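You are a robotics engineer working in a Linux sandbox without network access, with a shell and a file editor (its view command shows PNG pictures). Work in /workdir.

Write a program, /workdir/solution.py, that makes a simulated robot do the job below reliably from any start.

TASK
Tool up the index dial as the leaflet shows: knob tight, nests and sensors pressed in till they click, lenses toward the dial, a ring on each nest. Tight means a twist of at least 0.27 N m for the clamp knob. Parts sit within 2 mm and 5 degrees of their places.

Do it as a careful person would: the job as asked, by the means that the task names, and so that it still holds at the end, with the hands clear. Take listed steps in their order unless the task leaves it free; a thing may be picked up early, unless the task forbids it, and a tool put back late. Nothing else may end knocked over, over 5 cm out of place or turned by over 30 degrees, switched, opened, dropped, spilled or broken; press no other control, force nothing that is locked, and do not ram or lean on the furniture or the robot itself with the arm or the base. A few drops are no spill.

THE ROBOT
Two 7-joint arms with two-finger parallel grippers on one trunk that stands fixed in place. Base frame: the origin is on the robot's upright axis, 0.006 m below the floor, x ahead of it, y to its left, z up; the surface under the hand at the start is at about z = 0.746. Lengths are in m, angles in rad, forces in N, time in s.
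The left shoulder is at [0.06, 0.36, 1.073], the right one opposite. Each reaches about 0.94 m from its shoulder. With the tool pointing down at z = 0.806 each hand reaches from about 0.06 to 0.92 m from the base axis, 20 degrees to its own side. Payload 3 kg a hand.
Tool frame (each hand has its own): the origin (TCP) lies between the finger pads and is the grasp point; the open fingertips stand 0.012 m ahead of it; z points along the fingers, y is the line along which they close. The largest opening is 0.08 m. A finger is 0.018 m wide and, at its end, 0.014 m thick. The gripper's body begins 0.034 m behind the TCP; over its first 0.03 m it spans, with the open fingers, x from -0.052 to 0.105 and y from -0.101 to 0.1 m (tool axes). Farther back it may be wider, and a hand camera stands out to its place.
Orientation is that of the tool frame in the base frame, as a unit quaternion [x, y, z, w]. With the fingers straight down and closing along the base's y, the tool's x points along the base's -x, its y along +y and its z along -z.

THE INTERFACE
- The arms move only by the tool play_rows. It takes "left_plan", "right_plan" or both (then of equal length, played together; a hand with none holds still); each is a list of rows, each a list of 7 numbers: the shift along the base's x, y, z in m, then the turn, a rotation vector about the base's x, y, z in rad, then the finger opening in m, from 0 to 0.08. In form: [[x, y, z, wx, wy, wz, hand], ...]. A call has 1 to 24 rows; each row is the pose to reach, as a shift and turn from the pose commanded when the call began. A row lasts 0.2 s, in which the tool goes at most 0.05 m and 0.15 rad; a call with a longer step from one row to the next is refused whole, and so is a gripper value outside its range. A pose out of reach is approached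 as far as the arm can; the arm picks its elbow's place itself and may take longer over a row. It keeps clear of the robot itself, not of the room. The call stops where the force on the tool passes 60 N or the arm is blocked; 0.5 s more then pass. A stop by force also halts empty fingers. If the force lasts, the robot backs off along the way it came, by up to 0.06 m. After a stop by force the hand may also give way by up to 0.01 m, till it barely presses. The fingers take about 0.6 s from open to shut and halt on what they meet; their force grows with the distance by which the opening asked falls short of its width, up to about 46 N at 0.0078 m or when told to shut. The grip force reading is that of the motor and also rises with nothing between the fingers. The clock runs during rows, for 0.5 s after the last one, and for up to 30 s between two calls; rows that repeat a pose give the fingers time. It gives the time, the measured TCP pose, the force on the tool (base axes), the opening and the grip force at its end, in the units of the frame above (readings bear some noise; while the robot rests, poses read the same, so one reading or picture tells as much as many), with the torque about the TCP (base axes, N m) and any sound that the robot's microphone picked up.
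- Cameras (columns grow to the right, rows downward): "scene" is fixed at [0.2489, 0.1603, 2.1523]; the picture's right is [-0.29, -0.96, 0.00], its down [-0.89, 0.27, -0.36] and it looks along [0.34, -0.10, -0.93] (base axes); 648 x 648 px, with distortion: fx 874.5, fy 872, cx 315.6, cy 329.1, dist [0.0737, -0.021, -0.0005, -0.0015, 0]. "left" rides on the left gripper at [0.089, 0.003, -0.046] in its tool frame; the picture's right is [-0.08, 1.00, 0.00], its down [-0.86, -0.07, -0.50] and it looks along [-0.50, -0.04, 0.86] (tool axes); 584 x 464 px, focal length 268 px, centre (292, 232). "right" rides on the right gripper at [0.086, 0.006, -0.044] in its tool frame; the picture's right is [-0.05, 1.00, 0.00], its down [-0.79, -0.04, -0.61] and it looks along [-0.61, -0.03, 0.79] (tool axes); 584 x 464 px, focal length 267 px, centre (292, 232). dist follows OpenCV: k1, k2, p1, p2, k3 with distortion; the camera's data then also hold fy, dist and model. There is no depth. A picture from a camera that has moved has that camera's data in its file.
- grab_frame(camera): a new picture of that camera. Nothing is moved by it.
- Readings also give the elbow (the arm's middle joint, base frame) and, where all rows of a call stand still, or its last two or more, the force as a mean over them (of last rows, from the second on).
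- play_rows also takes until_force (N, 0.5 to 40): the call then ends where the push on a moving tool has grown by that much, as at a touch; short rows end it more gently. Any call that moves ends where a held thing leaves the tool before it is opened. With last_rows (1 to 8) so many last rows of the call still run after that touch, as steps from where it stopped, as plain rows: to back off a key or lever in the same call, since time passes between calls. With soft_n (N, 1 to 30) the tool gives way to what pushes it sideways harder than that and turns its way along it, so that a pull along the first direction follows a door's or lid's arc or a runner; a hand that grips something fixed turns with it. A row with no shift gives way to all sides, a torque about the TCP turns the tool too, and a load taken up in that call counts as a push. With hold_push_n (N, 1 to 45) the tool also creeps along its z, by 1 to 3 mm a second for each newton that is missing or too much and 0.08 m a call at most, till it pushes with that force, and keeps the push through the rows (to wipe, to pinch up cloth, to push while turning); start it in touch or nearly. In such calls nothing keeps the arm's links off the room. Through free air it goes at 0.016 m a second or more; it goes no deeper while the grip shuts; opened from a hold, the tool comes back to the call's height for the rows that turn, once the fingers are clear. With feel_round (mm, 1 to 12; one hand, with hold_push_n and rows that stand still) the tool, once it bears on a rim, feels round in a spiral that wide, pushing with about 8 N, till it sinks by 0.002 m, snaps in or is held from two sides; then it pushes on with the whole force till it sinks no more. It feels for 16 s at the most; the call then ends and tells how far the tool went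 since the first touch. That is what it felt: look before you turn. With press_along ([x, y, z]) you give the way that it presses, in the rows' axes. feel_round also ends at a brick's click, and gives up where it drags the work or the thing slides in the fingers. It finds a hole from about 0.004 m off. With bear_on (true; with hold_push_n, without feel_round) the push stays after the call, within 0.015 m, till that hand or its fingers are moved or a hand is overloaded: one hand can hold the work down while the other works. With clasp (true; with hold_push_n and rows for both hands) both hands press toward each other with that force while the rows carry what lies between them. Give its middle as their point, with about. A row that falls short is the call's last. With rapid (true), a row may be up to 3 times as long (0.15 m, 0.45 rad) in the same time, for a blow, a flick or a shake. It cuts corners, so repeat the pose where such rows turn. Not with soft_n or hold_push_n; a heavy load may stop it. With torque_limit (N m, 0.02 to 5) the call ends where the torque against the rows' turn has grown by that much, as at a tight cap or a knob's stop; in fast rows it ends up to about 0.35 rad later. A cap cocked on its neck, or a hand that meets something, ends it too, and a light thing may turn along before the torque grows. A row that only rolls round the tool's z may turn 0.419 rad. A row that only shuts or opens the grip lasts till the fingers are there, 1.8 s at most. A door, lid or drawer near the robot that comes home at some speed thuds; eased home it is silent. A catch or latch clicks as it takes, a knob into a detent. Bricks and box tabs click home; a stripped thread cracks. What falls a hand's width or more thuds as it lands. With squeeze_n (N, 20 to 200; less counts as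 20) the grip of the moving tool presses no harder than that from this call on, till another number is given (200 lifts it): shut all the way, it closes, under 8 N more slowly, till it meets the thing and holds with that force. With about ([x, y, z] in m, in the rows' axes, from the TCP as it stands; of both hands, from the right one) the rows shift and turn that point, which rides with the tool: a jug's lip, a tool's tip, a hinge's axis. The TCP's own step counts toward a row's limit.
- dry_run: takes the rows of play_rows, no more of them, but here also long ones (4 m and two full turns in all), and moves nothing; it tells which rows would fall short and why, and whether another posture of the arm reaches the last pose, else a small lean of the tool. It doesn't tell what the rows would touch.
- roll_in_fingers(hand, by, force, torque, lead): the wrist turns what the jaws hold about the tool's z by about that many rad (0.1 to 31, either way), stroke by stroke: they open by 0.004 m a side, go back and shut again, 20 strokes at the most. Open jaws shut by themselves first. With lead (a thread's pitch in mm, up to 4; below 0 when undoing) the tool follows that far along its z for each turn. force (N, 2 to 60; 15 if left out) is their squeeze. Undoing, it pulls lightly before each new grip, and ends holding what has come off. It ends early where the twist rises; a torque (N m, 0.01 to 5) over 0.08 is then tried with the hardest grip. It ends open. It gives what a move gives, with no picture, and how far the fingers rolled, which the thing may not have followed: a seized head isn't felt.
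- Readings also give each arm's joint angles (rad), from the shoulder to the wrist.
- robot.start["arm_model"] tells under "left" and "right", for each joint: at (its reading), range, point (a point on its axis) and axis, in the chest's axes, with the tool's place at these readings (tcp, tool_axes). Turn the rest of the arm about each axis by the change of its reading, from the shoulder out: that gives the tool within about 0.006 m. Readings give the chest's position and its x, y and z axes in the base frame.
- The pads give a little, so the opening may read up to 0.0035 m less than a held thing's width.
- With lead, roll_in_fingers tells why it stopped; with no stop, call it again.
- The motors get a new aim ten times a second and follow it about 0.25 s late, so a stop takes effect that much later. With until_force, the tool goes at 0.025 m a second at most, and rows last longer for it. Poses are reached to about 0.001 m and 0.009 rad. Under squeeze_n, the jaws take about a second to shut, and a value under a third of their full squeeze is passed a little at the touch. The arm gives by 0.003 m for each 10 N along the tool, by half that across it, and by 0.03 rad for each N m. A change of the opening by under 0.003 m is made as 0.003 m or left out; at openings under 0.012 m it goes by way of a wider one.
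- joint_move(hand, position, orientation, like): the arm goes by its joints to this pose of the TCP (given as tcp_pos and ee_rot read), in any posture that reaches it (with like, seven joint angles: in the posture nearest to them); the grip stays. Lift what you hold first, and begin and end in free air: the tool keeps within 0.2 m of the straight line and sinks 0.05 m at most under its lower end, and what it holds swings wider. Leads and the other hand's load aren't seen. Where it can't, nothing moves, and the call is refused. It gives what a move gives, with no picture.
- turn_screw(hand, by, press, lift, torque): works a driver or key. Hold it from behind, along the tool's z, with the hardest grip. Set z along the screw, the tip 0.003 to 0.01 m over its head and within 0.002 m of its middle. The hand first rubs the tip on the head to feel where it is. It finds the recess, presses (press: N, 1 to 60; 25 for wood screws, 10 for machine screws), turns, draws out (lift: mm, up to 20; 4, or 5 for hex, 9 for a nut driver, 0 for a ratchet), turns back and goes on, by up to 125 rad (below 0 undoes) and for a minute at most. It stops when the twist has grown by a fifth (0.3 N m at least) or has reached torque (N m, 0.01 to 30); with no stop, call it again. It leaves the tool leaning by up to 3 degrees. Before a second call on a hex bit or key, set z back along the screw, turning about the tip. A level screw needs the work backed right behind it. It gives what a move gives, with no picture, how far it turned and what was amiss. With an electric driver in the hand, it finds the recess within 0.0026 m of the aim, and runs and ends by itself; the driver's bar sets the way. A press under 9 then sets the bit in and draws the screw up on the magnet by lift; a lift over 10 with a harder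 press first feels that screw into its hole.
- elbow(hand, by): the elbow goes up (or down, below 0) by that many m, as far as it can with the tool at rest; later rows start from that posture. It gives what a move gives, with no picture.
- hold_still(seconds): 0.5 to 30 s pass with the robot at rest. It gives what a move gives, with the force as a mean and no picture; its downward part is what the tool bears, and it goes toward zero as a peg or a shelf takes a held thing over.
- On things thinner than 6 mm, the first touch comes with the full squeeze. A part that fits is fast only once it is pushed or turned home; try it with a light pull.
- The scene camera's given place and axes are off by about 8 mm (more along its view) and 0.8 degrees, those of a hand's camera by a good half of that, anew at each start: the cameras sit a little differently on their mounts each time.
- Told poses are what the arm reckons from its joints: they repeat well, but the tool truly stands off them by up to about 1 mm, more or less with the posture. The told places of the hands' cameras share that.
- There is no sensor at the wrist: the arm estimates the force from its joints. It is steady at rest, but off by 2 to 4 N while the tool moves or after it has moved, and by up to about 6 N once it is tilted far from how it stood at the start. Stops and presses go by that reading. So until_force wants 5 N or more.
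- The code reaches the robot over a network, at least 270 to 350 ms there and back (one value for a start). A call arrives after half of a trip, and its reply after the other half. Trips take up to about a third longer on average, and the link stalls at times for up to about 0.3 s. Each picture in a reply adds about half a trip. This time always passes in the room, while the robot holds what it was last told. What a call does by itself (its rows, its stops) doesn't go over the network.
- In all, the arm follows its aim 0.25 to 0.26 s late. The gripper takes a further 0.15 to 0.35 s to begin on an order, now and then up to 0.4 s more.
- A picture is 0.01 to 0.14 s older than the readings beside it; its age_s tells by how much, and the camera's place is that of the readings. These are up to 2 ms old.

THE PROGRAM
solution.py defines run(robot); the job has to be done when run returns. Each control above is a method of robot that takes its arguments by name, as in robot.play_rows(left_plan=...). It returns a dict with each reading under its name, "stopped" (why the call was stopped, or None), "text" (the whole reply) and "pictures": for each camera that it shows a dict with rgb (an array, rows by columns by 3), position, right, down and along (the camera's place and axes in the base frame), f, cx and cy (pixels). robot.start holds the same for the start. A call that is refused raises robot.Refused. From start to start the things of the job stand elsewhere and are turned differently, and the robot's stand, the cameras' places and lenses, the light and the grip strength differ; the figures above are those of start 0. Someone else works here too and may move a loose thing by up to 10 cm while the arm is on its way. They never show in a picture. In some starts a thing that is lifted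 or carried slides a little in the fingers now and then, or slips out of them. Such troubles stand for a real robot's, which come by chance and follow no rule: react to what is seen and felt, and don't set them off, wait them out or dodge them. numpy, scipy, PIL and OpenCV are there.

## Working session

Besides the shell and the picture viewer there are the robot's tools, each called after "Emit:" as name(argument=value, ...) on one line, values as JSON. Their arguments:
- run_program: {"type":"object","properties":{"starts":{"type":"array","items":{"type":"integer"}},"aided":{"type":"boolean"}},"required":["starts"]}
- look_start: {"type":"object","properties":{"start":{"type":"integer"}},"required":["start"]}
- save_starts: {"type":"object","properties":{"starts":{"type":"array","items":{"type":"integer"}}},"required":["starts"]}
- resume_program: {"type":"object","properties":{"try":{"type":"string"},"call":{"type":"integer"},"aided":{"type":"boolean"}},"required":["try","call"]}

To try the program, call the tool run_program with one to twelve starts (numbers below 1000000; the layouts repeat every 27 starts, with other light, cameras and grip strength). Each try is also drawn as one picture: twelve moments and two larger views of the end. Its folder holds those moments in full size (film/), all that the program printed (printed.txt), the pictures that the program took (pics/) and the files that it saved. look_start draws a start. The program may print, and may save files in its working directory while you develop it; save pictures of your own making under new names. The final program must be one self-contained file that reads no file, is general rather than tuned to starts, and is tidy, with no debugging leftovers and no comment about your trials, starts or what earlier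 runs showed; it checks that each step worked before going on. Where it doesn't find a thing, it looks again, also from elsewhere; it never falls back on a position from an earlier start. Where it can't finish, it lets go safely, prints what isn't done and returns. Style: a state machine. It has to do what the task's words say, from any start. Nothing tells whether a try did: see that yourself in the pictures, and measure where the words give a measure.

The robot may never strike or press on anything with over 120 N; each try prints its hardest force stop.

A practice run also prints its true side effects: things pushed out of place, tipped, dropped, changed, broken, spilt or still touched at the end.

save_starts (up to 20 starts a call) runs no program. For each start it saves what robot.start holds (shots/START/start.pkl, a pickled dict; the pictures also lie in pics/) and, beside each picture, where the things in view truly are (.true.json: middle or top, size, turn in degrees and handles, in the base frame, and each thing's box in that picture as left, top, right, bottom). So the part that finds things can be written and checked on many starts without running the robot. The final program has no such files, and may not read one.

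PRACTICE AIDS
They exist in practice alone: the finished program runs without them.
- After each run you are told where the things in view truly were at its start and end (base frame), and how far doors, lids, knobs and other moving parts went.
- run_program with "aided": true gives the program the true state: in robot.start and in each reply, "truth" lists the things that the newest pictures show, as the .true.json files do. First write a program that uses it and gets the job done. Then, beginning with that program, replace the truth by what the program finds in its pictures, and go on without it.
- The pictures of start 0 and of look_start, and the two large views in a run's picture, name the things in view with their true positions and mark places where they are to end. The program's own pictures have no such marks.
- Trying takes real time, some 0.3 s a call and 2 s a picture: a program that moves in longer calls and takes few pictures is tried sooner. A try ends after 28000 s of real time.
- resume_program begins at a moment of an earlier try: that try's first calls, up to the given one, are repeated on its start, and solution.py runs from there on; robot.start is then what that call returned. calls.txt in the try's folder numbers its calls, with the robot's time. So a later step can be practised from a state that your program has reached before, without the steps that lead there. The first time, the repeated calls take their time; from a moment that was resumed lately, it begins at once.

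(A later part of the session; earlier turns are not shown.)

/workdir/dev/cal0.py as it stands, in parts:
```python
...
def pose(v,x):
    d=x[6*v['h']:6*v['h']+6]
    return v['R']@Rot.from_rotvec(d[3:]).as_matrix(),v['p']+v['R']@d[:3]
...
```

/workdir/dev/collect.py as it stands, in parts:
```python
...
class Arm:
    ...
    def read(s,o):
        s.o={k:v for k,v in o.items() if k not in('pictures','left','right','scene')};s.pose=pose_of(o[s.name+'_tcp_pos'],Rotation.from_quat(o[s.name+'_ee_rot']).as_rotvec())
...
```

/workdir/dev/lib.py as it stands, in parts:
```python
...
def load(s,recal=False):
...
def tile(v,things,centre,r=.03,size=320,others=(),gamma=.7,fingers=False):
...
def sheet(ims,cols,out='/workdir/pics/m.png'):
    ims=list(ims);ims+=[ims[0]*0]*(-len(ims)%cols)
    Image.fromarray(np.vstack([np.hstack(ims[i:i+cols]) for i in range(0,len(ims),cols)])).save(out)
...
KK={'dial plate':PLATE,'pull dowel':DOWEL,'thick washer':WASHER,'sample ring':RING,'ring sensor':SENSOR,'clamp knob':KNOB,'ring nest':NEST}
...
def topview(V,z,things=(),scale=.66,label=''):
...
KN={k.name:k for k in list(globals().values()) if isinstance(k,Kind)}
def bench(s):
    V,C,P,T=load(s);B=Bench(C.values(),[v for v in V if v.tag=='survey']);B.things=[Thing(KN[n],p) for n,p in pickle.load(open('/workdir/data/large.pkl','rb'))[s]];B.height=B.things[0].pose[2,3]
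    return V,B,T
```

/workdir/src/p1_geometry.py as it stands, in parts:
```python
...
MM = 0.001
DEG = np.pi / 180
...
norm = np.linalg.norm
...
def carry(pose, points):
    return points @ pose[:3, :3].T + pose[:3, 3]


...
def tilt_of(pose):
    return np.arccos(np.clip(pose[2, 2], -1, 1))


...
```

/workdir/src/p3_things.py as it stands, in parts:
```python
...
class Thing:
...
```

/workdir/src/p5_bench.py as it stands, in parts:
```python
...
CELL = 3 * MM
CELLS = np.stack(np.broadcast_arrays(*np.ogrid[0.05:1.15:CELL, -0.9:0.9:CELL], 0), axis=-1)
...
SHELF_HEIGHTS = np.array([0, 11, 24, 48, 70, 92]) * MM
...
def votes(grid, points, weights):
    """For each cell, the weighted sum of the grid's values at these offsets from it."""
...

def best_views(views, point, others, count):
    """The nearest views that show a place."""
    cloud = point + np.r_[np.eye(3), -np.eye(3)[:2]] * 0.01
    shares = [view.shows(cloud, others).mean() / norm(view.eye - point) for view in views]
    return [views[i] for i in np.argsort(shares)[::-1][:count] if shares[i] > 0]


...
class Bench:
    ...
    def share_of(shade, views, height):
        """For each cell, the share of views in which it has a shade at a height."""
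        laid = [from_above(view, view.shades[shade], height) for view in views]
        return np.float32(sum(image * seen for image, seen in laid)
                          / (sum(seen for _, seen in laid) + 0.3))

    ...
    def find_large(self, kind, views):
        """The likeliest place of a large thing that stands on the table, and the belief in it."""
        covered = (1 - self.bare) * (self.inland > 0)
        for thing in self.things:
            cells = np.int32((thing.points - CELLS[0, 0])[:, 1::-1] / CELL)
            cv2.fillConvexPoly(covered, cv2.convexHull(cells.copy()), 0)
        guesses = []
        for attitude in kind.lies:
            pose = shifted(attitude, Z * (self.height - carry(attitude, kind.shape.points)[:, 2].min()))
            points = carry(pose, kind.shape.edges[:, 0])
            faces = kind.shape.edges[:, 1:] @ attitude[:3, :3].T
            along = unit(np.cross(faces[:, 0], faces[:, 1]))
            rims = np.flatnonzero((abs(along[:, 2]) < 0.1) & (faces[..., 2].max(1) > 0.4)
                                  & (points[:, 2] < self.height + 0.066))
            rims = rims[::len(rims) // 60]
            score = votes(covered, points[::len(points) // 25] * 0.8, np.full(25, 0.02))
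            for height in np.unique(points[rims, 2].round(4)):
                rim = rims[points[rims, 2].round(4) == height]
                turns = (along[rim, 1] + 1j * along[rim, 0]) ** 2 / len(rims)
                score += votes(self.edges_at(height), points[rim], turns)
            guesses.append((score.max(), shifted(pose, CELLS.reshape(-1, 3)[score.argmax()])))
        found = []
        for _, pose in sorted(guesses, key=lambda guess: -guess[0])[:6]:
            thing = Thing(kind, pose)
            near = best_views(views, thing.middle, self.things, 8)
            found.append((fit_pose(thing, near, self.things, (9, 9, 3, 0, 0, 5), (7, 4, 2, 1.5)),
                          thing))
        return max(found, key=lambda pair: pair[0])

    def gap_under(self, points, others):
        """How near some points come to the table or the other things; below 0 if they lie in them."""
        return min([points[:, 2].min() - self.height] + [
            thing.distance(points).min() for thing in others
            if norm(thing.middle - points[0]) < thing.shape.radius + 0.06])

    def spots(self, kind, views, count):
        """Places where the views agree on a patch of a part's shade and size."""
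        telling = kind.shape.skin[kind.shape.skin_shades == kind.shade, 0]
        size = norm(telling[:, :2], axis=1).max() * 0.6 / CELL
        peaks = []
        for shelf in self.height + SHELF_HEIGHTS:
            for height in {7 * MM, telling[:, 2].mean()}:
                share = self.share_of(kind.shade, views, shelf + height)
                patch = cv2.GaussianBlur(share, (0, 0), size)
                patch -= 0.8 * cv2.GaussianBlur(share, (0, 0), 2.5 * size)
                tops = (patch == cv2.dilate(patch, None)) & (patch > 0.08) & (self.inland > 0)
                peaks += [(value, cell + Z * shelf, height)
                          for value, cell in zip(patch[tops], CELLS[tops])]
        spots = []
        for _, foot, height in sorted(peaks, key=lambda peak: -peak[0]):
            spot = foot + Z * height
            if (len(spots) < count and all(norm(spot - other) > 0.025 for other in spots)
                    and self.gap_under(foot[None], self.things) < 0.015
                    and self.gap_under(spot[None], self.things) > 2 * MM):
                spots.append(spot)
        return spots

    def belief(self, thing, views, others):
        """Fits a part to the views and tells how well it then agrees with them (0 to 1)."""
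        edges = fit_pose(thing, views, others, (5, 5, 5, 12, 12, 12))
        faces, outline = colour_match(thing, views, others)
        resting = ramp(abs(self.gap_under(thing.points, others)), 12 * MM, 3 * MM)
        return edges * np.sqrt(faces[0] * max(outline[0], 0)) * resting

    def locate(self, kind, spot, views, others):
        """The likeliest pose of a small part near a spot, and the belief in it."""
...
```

```bash
cd /workdir && python - <<'E'
s=open('src/p5_bench.py').read()
a=s.index("    def spots(");b=s.index("    def belief(")
s=s[:a]+'''    def spots(self, kind, views):
        """Places where the views agree on a patch of a part's shade and size, the best first."""
        telling = kind.shape.skin[kind.shape.skin_shades == kind.shade, 0]
        radius = norm(telling[:, :2], axis=1).max()
        wider = cv2.getStructuringElement(cv2.MORPH_ELLIPSE, (int(3 * radius / CELL) | 1,) * 2)
        alike = [thing for thing in self.things if kind.shade in thing.shape.skin_shades]
        unknown = 1 - 0.6 * cv2.dilate(footprints(alike), None, iterations=2)
        peaks = []
        for shelf in self.height + SHELF_HEIGHTS:
            for height in (7 * MM, telling[:, 2].mean()):
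                share = self.share_of(kind.shade, views, shelf + height)
                patch = cv2.GaussianBlur(share, (0, 0), 0.5 * radius / CELL)
                if kind is RING:
                    patch = votes(share, telling[::5], np.full(len(telling), 5 / len(telling)))
                patch = cv2.morphologyEx(patch, cv2.MORPH_TOPHAT, wider) * unknown
                tops = (patch == cv2.dilate(patch, None)) & (patch > 0.08) & (self.inland > 0)
                peaks += [(value, cell + Z * shelf, height)
                          for value, cell in zip(patch[tops], CELLS[tops])]
        spots = []
        for _, foot, height in sorted(peaks, key=lambda peak: -peak[0]):
            spot = foot + Z * height
            if (all(norm(spot - other) > 0.02 for other in spots)
                    and self.gap_under(foot[None], self.things) < 0.015
                    and self.gap_under(spot[None], self.things) > 0
                    and all(norm(spot - thing.middle) > 0.02 for thing in self.things
                            if thing.kind.shade != METAL)):
                spots.append(spot)
                yield spot

'''+s[b:]
s=s.replace('''        covered = (1 - self.bare) * (self.inland > 0)
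        for thing in self.things:
            cells = np.int32((thing.points - CELLS[0, 0])[:, 1::-1] / CELL)
            cv2.fillConvexPoly(covered, cv2.convexHull(cells.copy()), 0)
''','''        covered = (1 - self.bare) * (self.inland > 0) * (1 - footprints(self.things))
''')
s=s.replace('''def best_views(''','''def footprints(things):
    """1 in the cells that lie under these things, 0 elsewhere."""
    grid = np.zeros(CELLS.shape[:2], np.float32)
    for thing in things:
        cells = np.int32(np.round((thing.points - CELLS[0, 0])[:, 1::-1] / CELL))
        cv2.fillConvexPoly(grid, cv2.convexHull(cells.copy()), 1)
    return grid


def best_views(''')
open('src/p5_bench.py','w').write(s)
E
cd dev && cat > t13.py <<'E'
from lib import *
from multiprocessing import Pool
cv2.setNumThreads(1)
def f(s):
    V,B,T=bench(s);V=[v for v in V if v.tag!='hover'];t0=time.time();r=f'{s}';ims=[]
    for k,n in((RING,6),(WASHER,1),(SENSOR,2),(KNOB,1),(NEST,6),(DOWEL,2)):
        good=[];bad=[0]
        for p in itertools.islice(B.spots(k,V),25):
            q,t=B.locate(k,p,V,B.things)
            if q>.29: B.things.append(t);good.append(q)
            else: bad.append(q)
            if len(good)==n: break
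        r+=f' | {k.name[0]} {min(good+[1]):.2f} #{len(bad)-1} ({max(bad):.2f})'+'!'*(len(good)<n)
    err=[(min([norm(t.middle-a['centre']) for t in B.things if t.kind is KK[a['name']]]+[1])*1000,a['name']) for a in T if a['name'] in KK]
    return r+' e %.1f %s'%max(err)+f' {time.time()-t0:.0f}s',topview(V,B.height,B.things,label=str(s)),[(t.kind.name,t.pose) for t in B.things]
S=eval(sys.argv[1]);R=Pool(2).map(f,S,1)
for r in R: print(r[0])
sheet([r[1] for r in R],5)
if len(S)==27: pickle.dump({s:r[2] for s,r in zip(S,R)},open('../data/all.pkl','wb'))
E
time python t13.py "range(54,81)"
```

```text
54 | r 0.61 #0 (0.00) | w 0.65 #0 (0.00) | s 0.53 #0 (0.00) | k 0.46 #2 (0.13) | n 0.38 #1 (0.27) | d 0.51 #2 (0.14) e 9.9 ring sensor 19s
55 | r 0.62 #0 (0.00) | w 0.66 #0 (0.00) | s 0.45 #0 (0.00) | k 0.59 #0 (0.00) | n 0.39 #4 (0.18) | d 0.46 #1 (0.14) e 2.0 sample ring 18s
56 | r 0.55 #5 (0.09) | w 0.44 #1 (0.18) | s 0.56 #0 (0.00) | k 0.55 #1 (0.15) | n 0.37 #3 (0.08) | d 0.55 #1 (0.00) e 1.6 clamp knob 20s
57 | r 0.55 #4 (0.07) | w 0.67 #0 (0.00) | s 0.50 #0 (0.00) | k 0.48 #3 (0.11) | n 0.33 #6 (0.23) | d 0.61 #1 (0.14) e 2.0 clamp knob 22s
58 | r 0.59 #5 (0.11) | w 0.45 #2 (0.21) | s 0.43 #0 (0.00) | k 0.60 #0 (0.00) | n 0.43 #0 (0.00) | d 0.60 #0 (0.00) e 1.7 clamp knob 16s
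59 | r 0.64 #6 (0.08) | w 0.67 #1 (0.18) | s 0.54 #0 (0.00) | k 0.46 #0 (0.00) | n 0.37 #0 (0.00) | d 0.49 #0 (0.00) e 193.2 ring sensor 16s
60 | r 0.61 #0 (0.00) | w 0.36 #2 (0.18) | s 0.39 #0 (0.00) | k 0.47 #0 (0.00) | n 0.43 #0 (0.00) | d 0.36 #7 (0.13) e 2.3 clamp knob 18s
61 | r 0.59 #1 (0.03) | w 0.53 #2 (0.14) | s 0.59 #0 (0.00) | k 0.71 #0 (0.00) | n 0.30 #0 (0.00) | d 0.58 #8 (0.13) e 1.0 sample ring 20s
62 | r 0.56 #6 (0.04) | w 0.47 #1 (0.17) | s 0.50 #0 (0.00) | k 0.57 #0 (0.00) | n 0.39 #0 (0.00) | d 0.51 #7 (0.12) e 2.0 clamp knob 20s
63 | r 0.63 #6 (0.09) | w 0.58 #1 (0.21) | s 0.41 #0 (0.00) | k 0.49 #0 (0.00) | n 0.32 #2 (0.11) | d 0.42 #1 (0.11) e 1.9 clamp knob 20s
64 | r 0.61 #0 (0.00) | w 0.43 #1 (0.16) | s 0.56 #0 (0.00) | k 0.57 #0 (0.00) | n 0.36 #20 (0.22)! | d 0.40 #2 (0.12) e 2.8 clamp knob 29s
65 | r 0.58 #6 (0.08) | w 0.52 #1 (0.16) | s 0.45 #0 (0.00) | k 0.67 #0 (0.00) | n 0.34 #0 (0.00) | d 0.59 #4 (0.15) e 134.9 pull dowel 20s
66 | r 0.57 #0 (0.00) | w 0.36 #2 (0.15) | s 0.39 #0 (0.00) | k 0.40 #2 (0.15) | n 0.34 #3 (0.11) | d 0.50 #1 (0.05) e 3.0 clamp knob 19s
67 | r 0.54 #0 (0.00) | w 0.69 #0 (0.00) | s 0.44 #0 (0.00) | k 0.61 #0 (0.00) | n 0.37 #19 (0.12) | d 0.60 #0 (0.00) e 3.2 clamp knob 24s
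68 | r 0.57 #5 (0.06) | w 0.31 #2 (0.16) | s 0.58 #0 (0.00) | k 0.56 #0 (0.00) | n 0.31 #1 (0.07) | d 0.51 #1 (0.14) e 2.8 clamp knob 17s
69 | r 0.60 #0 (0.00) | w 0.48 #2 (0.18) | s 0.48 #0 (0.00) | k 0.58 #0 (0.00) | n 0.30 #2 (0.04) | d 0.45 #1 (0.00) e 2.9 clamp knob 17s
70 | r 0.53 #5 (0.08) | w 0.63 #2 (0.21) | s 0.54 #0 (0.00) | k 0.61 #0 (0.00) | n 0.43 #5 (0.09) | d 0.55 #1 (0.15) e 3.4 clamp knob 19s
71 | r 0.55 #0 (0.00) | w 0.48 #1 (0.18) | s 0.52 #0 (0.00) | k 0.54 #0 (0.00) | n 0.38 #3 (0.19) | d 0.57 #1 (0.11) e 2.2 ring sensor 17s
72 | r 0.55 #5 (0.07) | w 0.50 #1 (0.12) | s 0.43 #0 (0.00) | k 0.57 #0 (0.00) | n 0.35 #20 (0.29)! | d 0.47 #1 (0.12) e 210.3 ring nest 29s
73 | r 0.61 #5 (0.06) | w 0.58 #2 (0.20) | s 0.55 #0 (0.00) | k 0.67 #0 (0.00) | n 0.40 #0 (0.00) | d 0.60 #1 (0.13) e 204.4 ring nest 18s
74 | r 0.50 #0 (0.00) | w 0.64 #0 (0.00) | s 0.43 #0 (0.00) | k 0.55 #0 (0.00) | n 0.33 #0 (0.00) | d 0.48 #0 (0.00) e 2.0 sample ring 15s
75 | r 0.58 #3 (0.05) | w 0.47 #2 (0.21) | s 0.52 #0 (0.00) | k 0.54 #0 (0.00) | n 0.38 #1 (0.03) | d 0.51 #1 (0.13) e 2.8 clamp knob 19s
76 | r 0.55 #5 (0.06) | w 0.44 #2 (0.22) | s 0.48 #0 (0.00) | k 0.51 #0 (0.00) | n 0.40 #0 (0.00) | d 0.44 #0 (0.00) e 2.8 clamp knob 18s
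77 | r 0.62 #5 (0.12) | w 0.54 #0 (0.00) | s 0.54 #0 (0.00) | k 0.60 #0 (0.00) | n 0.35 #9 (0.11) | d 0.48 #1 (0.00) e 3.1 clamp knob 22s
78 | r 0.64 #7 (0.07) | w 0.46 #1 (0.16) | s 0.54 #0 (0.00) | k 0.52 #0 (0.00) | n 0.38 #0 (0.00) | d 0.55 #2 (0.11) e 3.3 clamp knob 18s
79 | r 0.64 #6 (0.06) | w 0.57 #1 (0.15) | s 0.52 #0 (0.00) | k 0.58 #1 (0.12) | n 0.45 #0 (0.00) | d 0.47 #2 (0.13) e 3.8 clamp knob 18s
80 | r 0.68 #7 (0.09) | w 0.57 #0 (0.00) | s 0.50 #0 (0.00) | k 0.64 #0 (0.00) | n 0.42 #0 (0.00) | d 0.50 #2 (0.13) e 1.9 pull dowel 18s
real	5m9.588s
user	9m56.579s
sys	0m5.548s
```

```bash
cd /workdir/dev && cat > t14.py <<'E'
from lib import *
A=pickle.load(open('../data/all.pkl','rb'));ims=[]
for s,name in ((79,'clamp knob'),(70,'clamp knob'),(54,'ring sensor'),(72,'ring nest'),(68,'thick washer'),(64,'ring nest')):
    V,C,P,T=load(s);th=[Thing(KN[n],p) for n,p in A[s]]
    d,a=max([(min(norm(t.middle-a['centre']) for t in th if t.kind is KK[name]),i) for i,a in enumerate(T) if a['name']==name]);a=T[a];c=np.array(a['centre']);print(s,a)
    if s==64: c=carry(th[4].pose,np.array([.029,.058,.025])*(1 if th[4].pose[0,0]<0 else [-1,-1,1]))
    near=[t for t in th[6:] if norm(t.middle-c)<.03]
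    for t in near: print((t.middle-c)*1000,tilt_of(t.pose)/DEG)
    ims+=[tile(v,near,c,.04,240) for v in best_views([v for v in V if v.tag!='hover'],c,th[:6],7)]+[tile(best_views(V,c,th[:6],1)[0],near,c,.04,240)]
sheet(ims,8)
E
python t14.py
```

```text
79 {'name': 'clamp knob', 'centre': [0.581, 0.405, 0.757], 'size': [0.037, 0.038, 0.029], 'yaw': -179.0, 'tilt': 0, 'foot_top_z': [0.743, 0.772]}
[3.44 1.57 0.09] 1.8773367340375806
70 {'name': 'clamp knob', 'centre': [0.663, 0.275, 0.759], 'size': [0.037, 0.038, 0.029], 'yaw': -152.0, 'tilt': 0, 'foot_top_z': [0.744, 0.773]}
[ 2.93  0.29 -1.63] 1.600874970505265
54 {'name': 'ring sensor', 'centre': [0.841, -0.07, 0.76], 'size': [0.024, 0.016, 0.044], 'yaw': 75.0, 'tilt': 108, 'foot_top_z': [0.746, 0.774]}
[ 9.18 -1.97 -2.99] 73.17966461562935
72 {'name': 'ring nest', 'centre': [0.65, 0.052, 0.761], 'size': [0.038, 0.038, 0.034], 'yaw': 46.0, 'tilt': 0, 'foot_top_z': [0.744, 0.778]}
68 {'name': 'thick washer', 'centre': [0.808, 0.404, 0.749], 'size': [0.034, 0.034, 0.009], 'yaw': -122.0, 'tilt': 0, 'foot_top_z': [0.744, 0.753]}
[-0.27  0.82  0.27] 1.1324182158970355
64 {'name': 'ring nest', 'centre': [0.673, -0.537, 0.755], 'size': [0.038, 0.038, 0.034], 'yaw': 150.0, 'tilt': 0, 'foot_top_z': [0.738, 0.772]}
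```

View /workdir/pics/m.png

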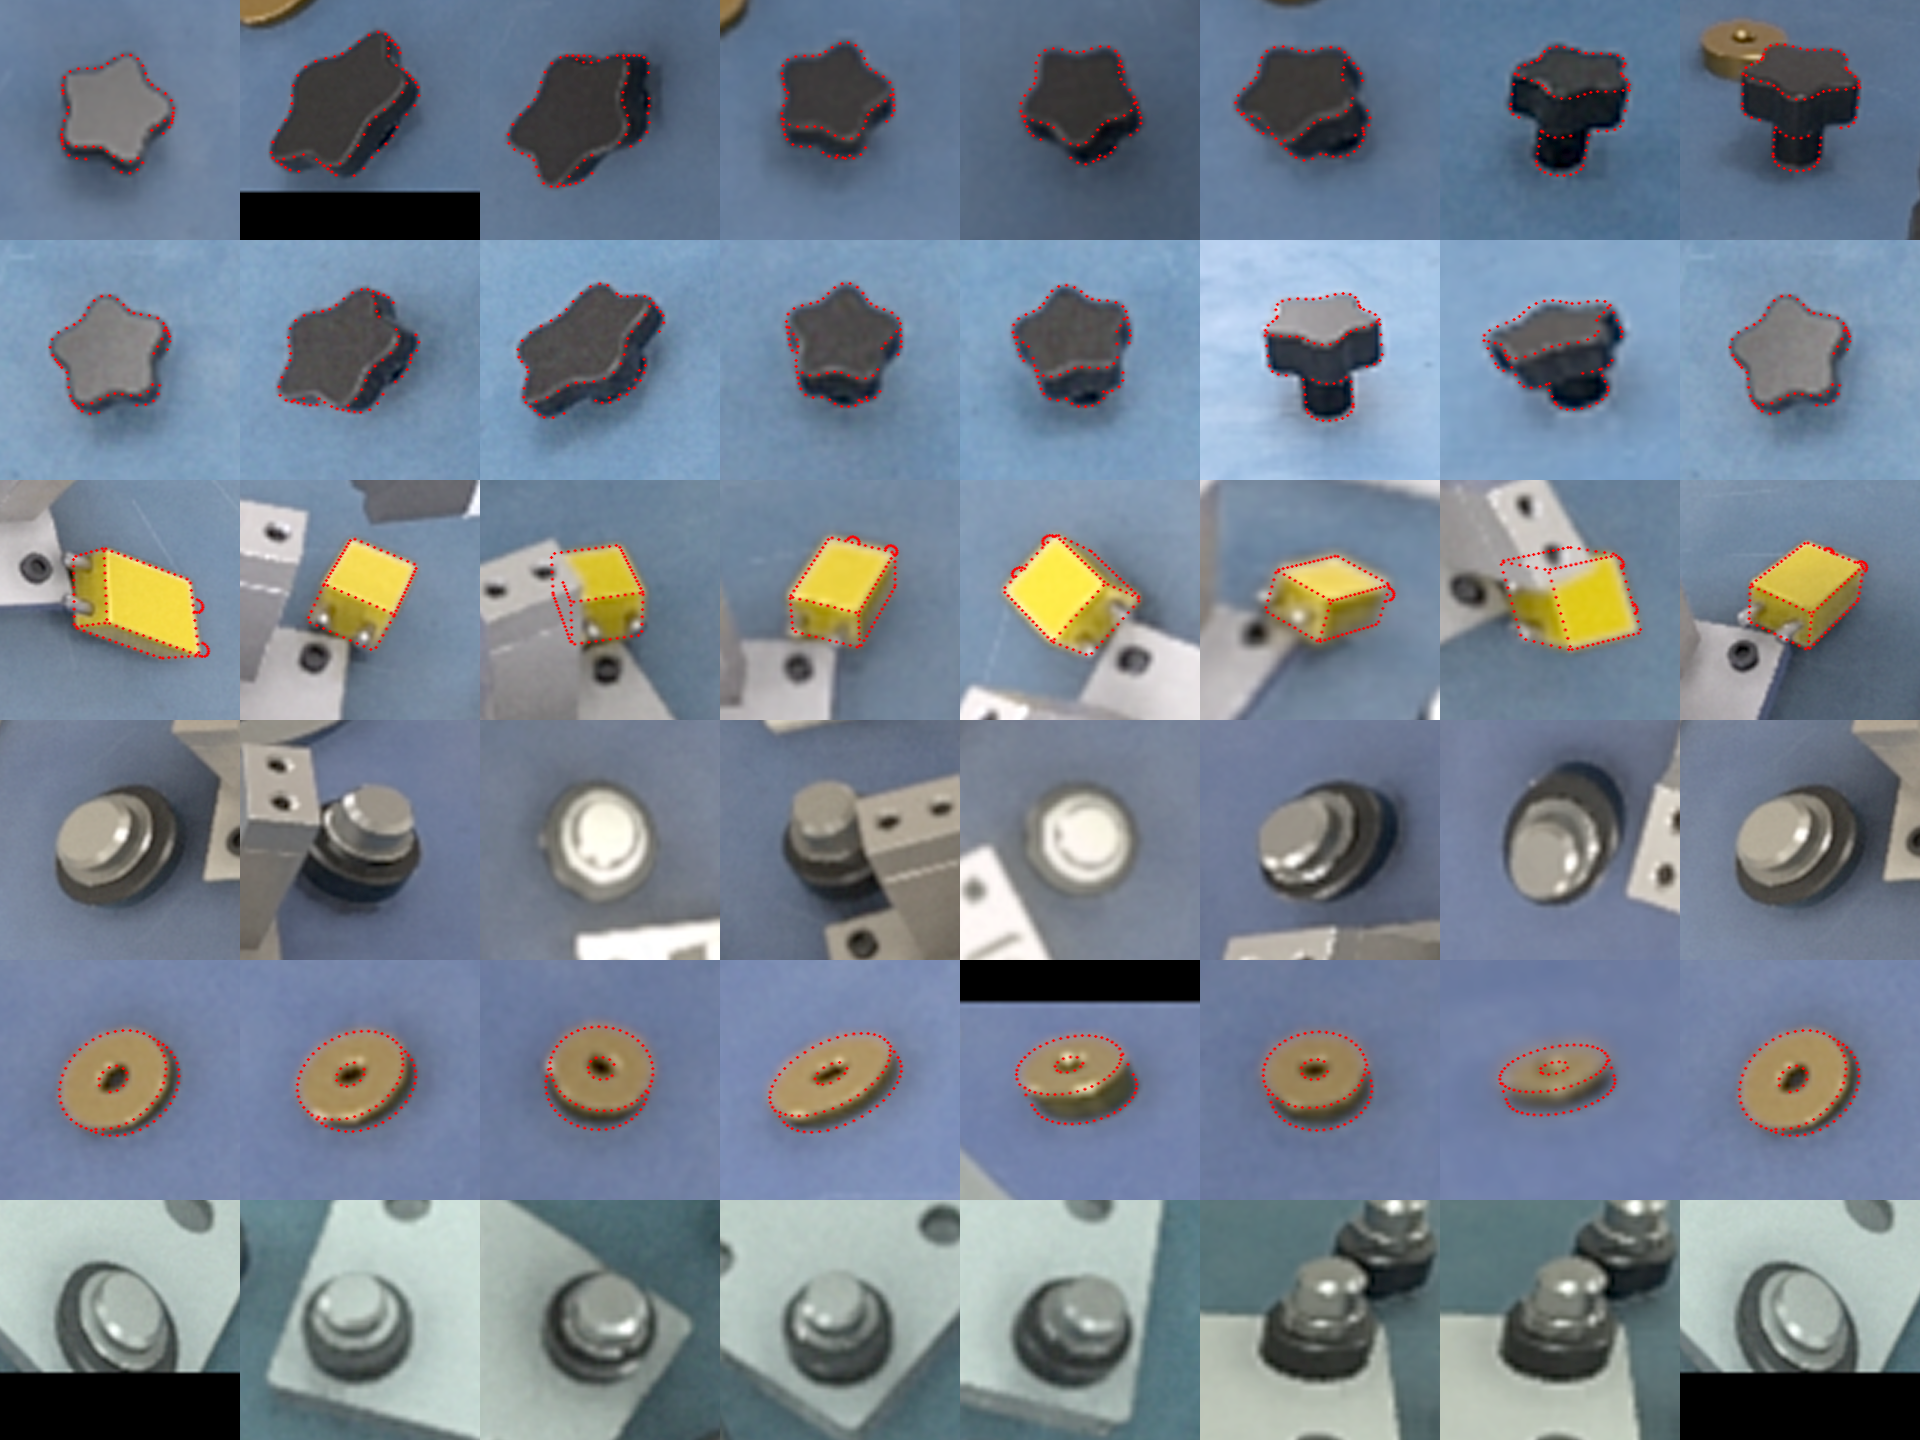

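```bash
cd /workdir && cat runs/00[67]_start5/printed.txt | grep -o "the force on the tool changed.*" | sort | uniq -c | sort -rn | head -3 | cut -c1-500; cat runs/00[67]_start5/printed.txt | grep -i "block\|fall short\|snap" | cut -c1-700 | head -8; cat dev/base1.py | head -60; sed -n 1,400p runs/007_start5/printed.txt | cut -c1-170 | sed -n 95,135p
```

```text
      3 the force on the tool changed by as much as was asked; the commanded pose now lies on the row's line, as far along as the tool got", 'stopped in row 7 (left hand)': "the force on the tool changed by as much as was asked; the commanded pose now lies on the row's line, as far along as the tool got"}
      2 the force on the tool changed by as much as was asked; the commanded pose now lies on the row's line, as far along as the tool got", 'stopped in row 15 (left hand)': "the force on the tool changed by as much as was asked; the commanded pose now lies on the row's line, as far along as the tool got"}
108.5:[-1 -1  0] 106.3:[ 0 -1  1] 104.1:[ 1 -1  1] 102.1:[-1  0  2] 100.1:[-2 -1  2] 99.1:[-2 -3  9] 99.1:[-2 -2 11] 99.1:[-4 -4 16] 99.2:[-6 -5 22] 99.0:[-4 -5 27] 97.8:[-5 -7 28]['snap'] 97.8:[ -7 -10  34] 97.7:[ -8 -12  40] 97.3:[-10 -12  46]
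108.5:[ 1  0 -1] 106.3:[ 2 -1  0] 104.7:[2 0 0] 103.3:[0 0 2] 100.8:[-2  0  1] 99.2:[-4  0  3] 99.1:[-3 -1  7] 99.0:[-5 -2 14] 98.9:[-6 -4 20] 98.8:[-7 -6 26] 97.7:[-9 -8 29]['snap'] 97.7:[-12 -10  36] 97.6:[-13 -11  42]
import numpy as np, pickle, time
from scipy.spatial.transform import Rotation as Rot
np.set_printoptions(precision=4,suppress=True,linewidth=150)
D=np.diag([-1.,1,-1]);Z=np.array([0,0,1.]);rad=np.radians
LOG=[]
def rz(a): return Rot.from_euler('z',a).as_matrix()
def rv(v): return Rot.from_rotvec(v).as_matrix()
def down(yaw): return rz(rad(yaw))@D
class Arm:
    def __init__(s,robot,name):
        s.r=robot;s.n=name;s.read(robot.start if name+'_tcp_pos' in robot.start else robot.hold_still(seconds=0.5));s.g=0.08 if s.o[name+'_gripper_force']<5 else 0
    def read(s,o,tag=None):
        n=s.n;s.o=o;s.p=np.array(o[n+'_tcp_pos']);s.R=Rot.from_quat(o[n+'_ee_rot']).as_matrix()
        if tag:
            ex={k:(v[:95] if isinstance(v,str) else v) for k,v in o.items() if k not in('text','t','truth','pictures') and not k.startswith(('left_','right_','chest','stopped in')) and 'joints allow' not in k and v is not None}
            print(tag,o['t'],s.p,'F',o[n+'_wrist_force'],'T',o[n+'_torque'],'gap',o[n+'_finger_gap'],o[n+'_gripper_force'],ex)
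        return o
    def rows(s,rows,tag=None,**kw): return s.read(s.r.play_rows(**{s.n+'_plan':[list(map(float,r)) for r in rows]},**kw),tag)
    def go(s,p=None,R=None,g=None,step=0.045,tag=None,fix=False,**kw):
        p=s.p if p is None else np.array(p,float);R=s.R if R is None else R;g=s.g if g is None else g
        while True:
            d=p-s.p;w=Rot.from_matrix(R@s.R.T).as_rotvec()
            n=max(1,int(np.ceil(max(np.linalg.norm(d)/step,np.linalg.norm(w)/0.14))));m=min(n,24)
            o=s.rows([[*(d*i/n),*(w*i/n),g] for i in range(1,m+1)],tag,**kw);s.g=g
            if m==n or o['stopped']: break
        if fix:
            for k in range(2):
                print('  err',(s.p-p)*1000,Rot.from_matrix(R@s.R.T).as_rotvec()*1000);o=s.go(p,R)
            print('  err',(s.p-p)*1000,Rot.from_matrix(R@s.R.T).as_rotvec()*1000)
        return o
    def grip(s,g,tag=None,**kw): s.g=g;return s.rows([[0,0,0,0,0,0,g]],tag,**kw)
    def still(s,n,tag=None,**kw): return s.rows([[0,0,0,0,0,0,s.g]]*n,tag,**kw)
    def shot(s,name=None,near=None):
        o=s.r.grab_frame(camera=s.n);c=o['pictures'][s.n];LOG.append((s.n,{k:v for k,v in s.o.items() if k!='pictures'},c))
        near=s.p if near is None else near
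        for t in o.get('truth',[]):
            if name and name in t['name'] and np.linalg.norm(np.array(t['centre'])-near)<0.13: print('  truth',t['name'],t['centre'],t['yaw'],t['tilt'],t['foot_top_z'])
def run(robot):
    try: main(robot)
    finally: pickle.dump(LOG,open('log.pkl','wb'))
```

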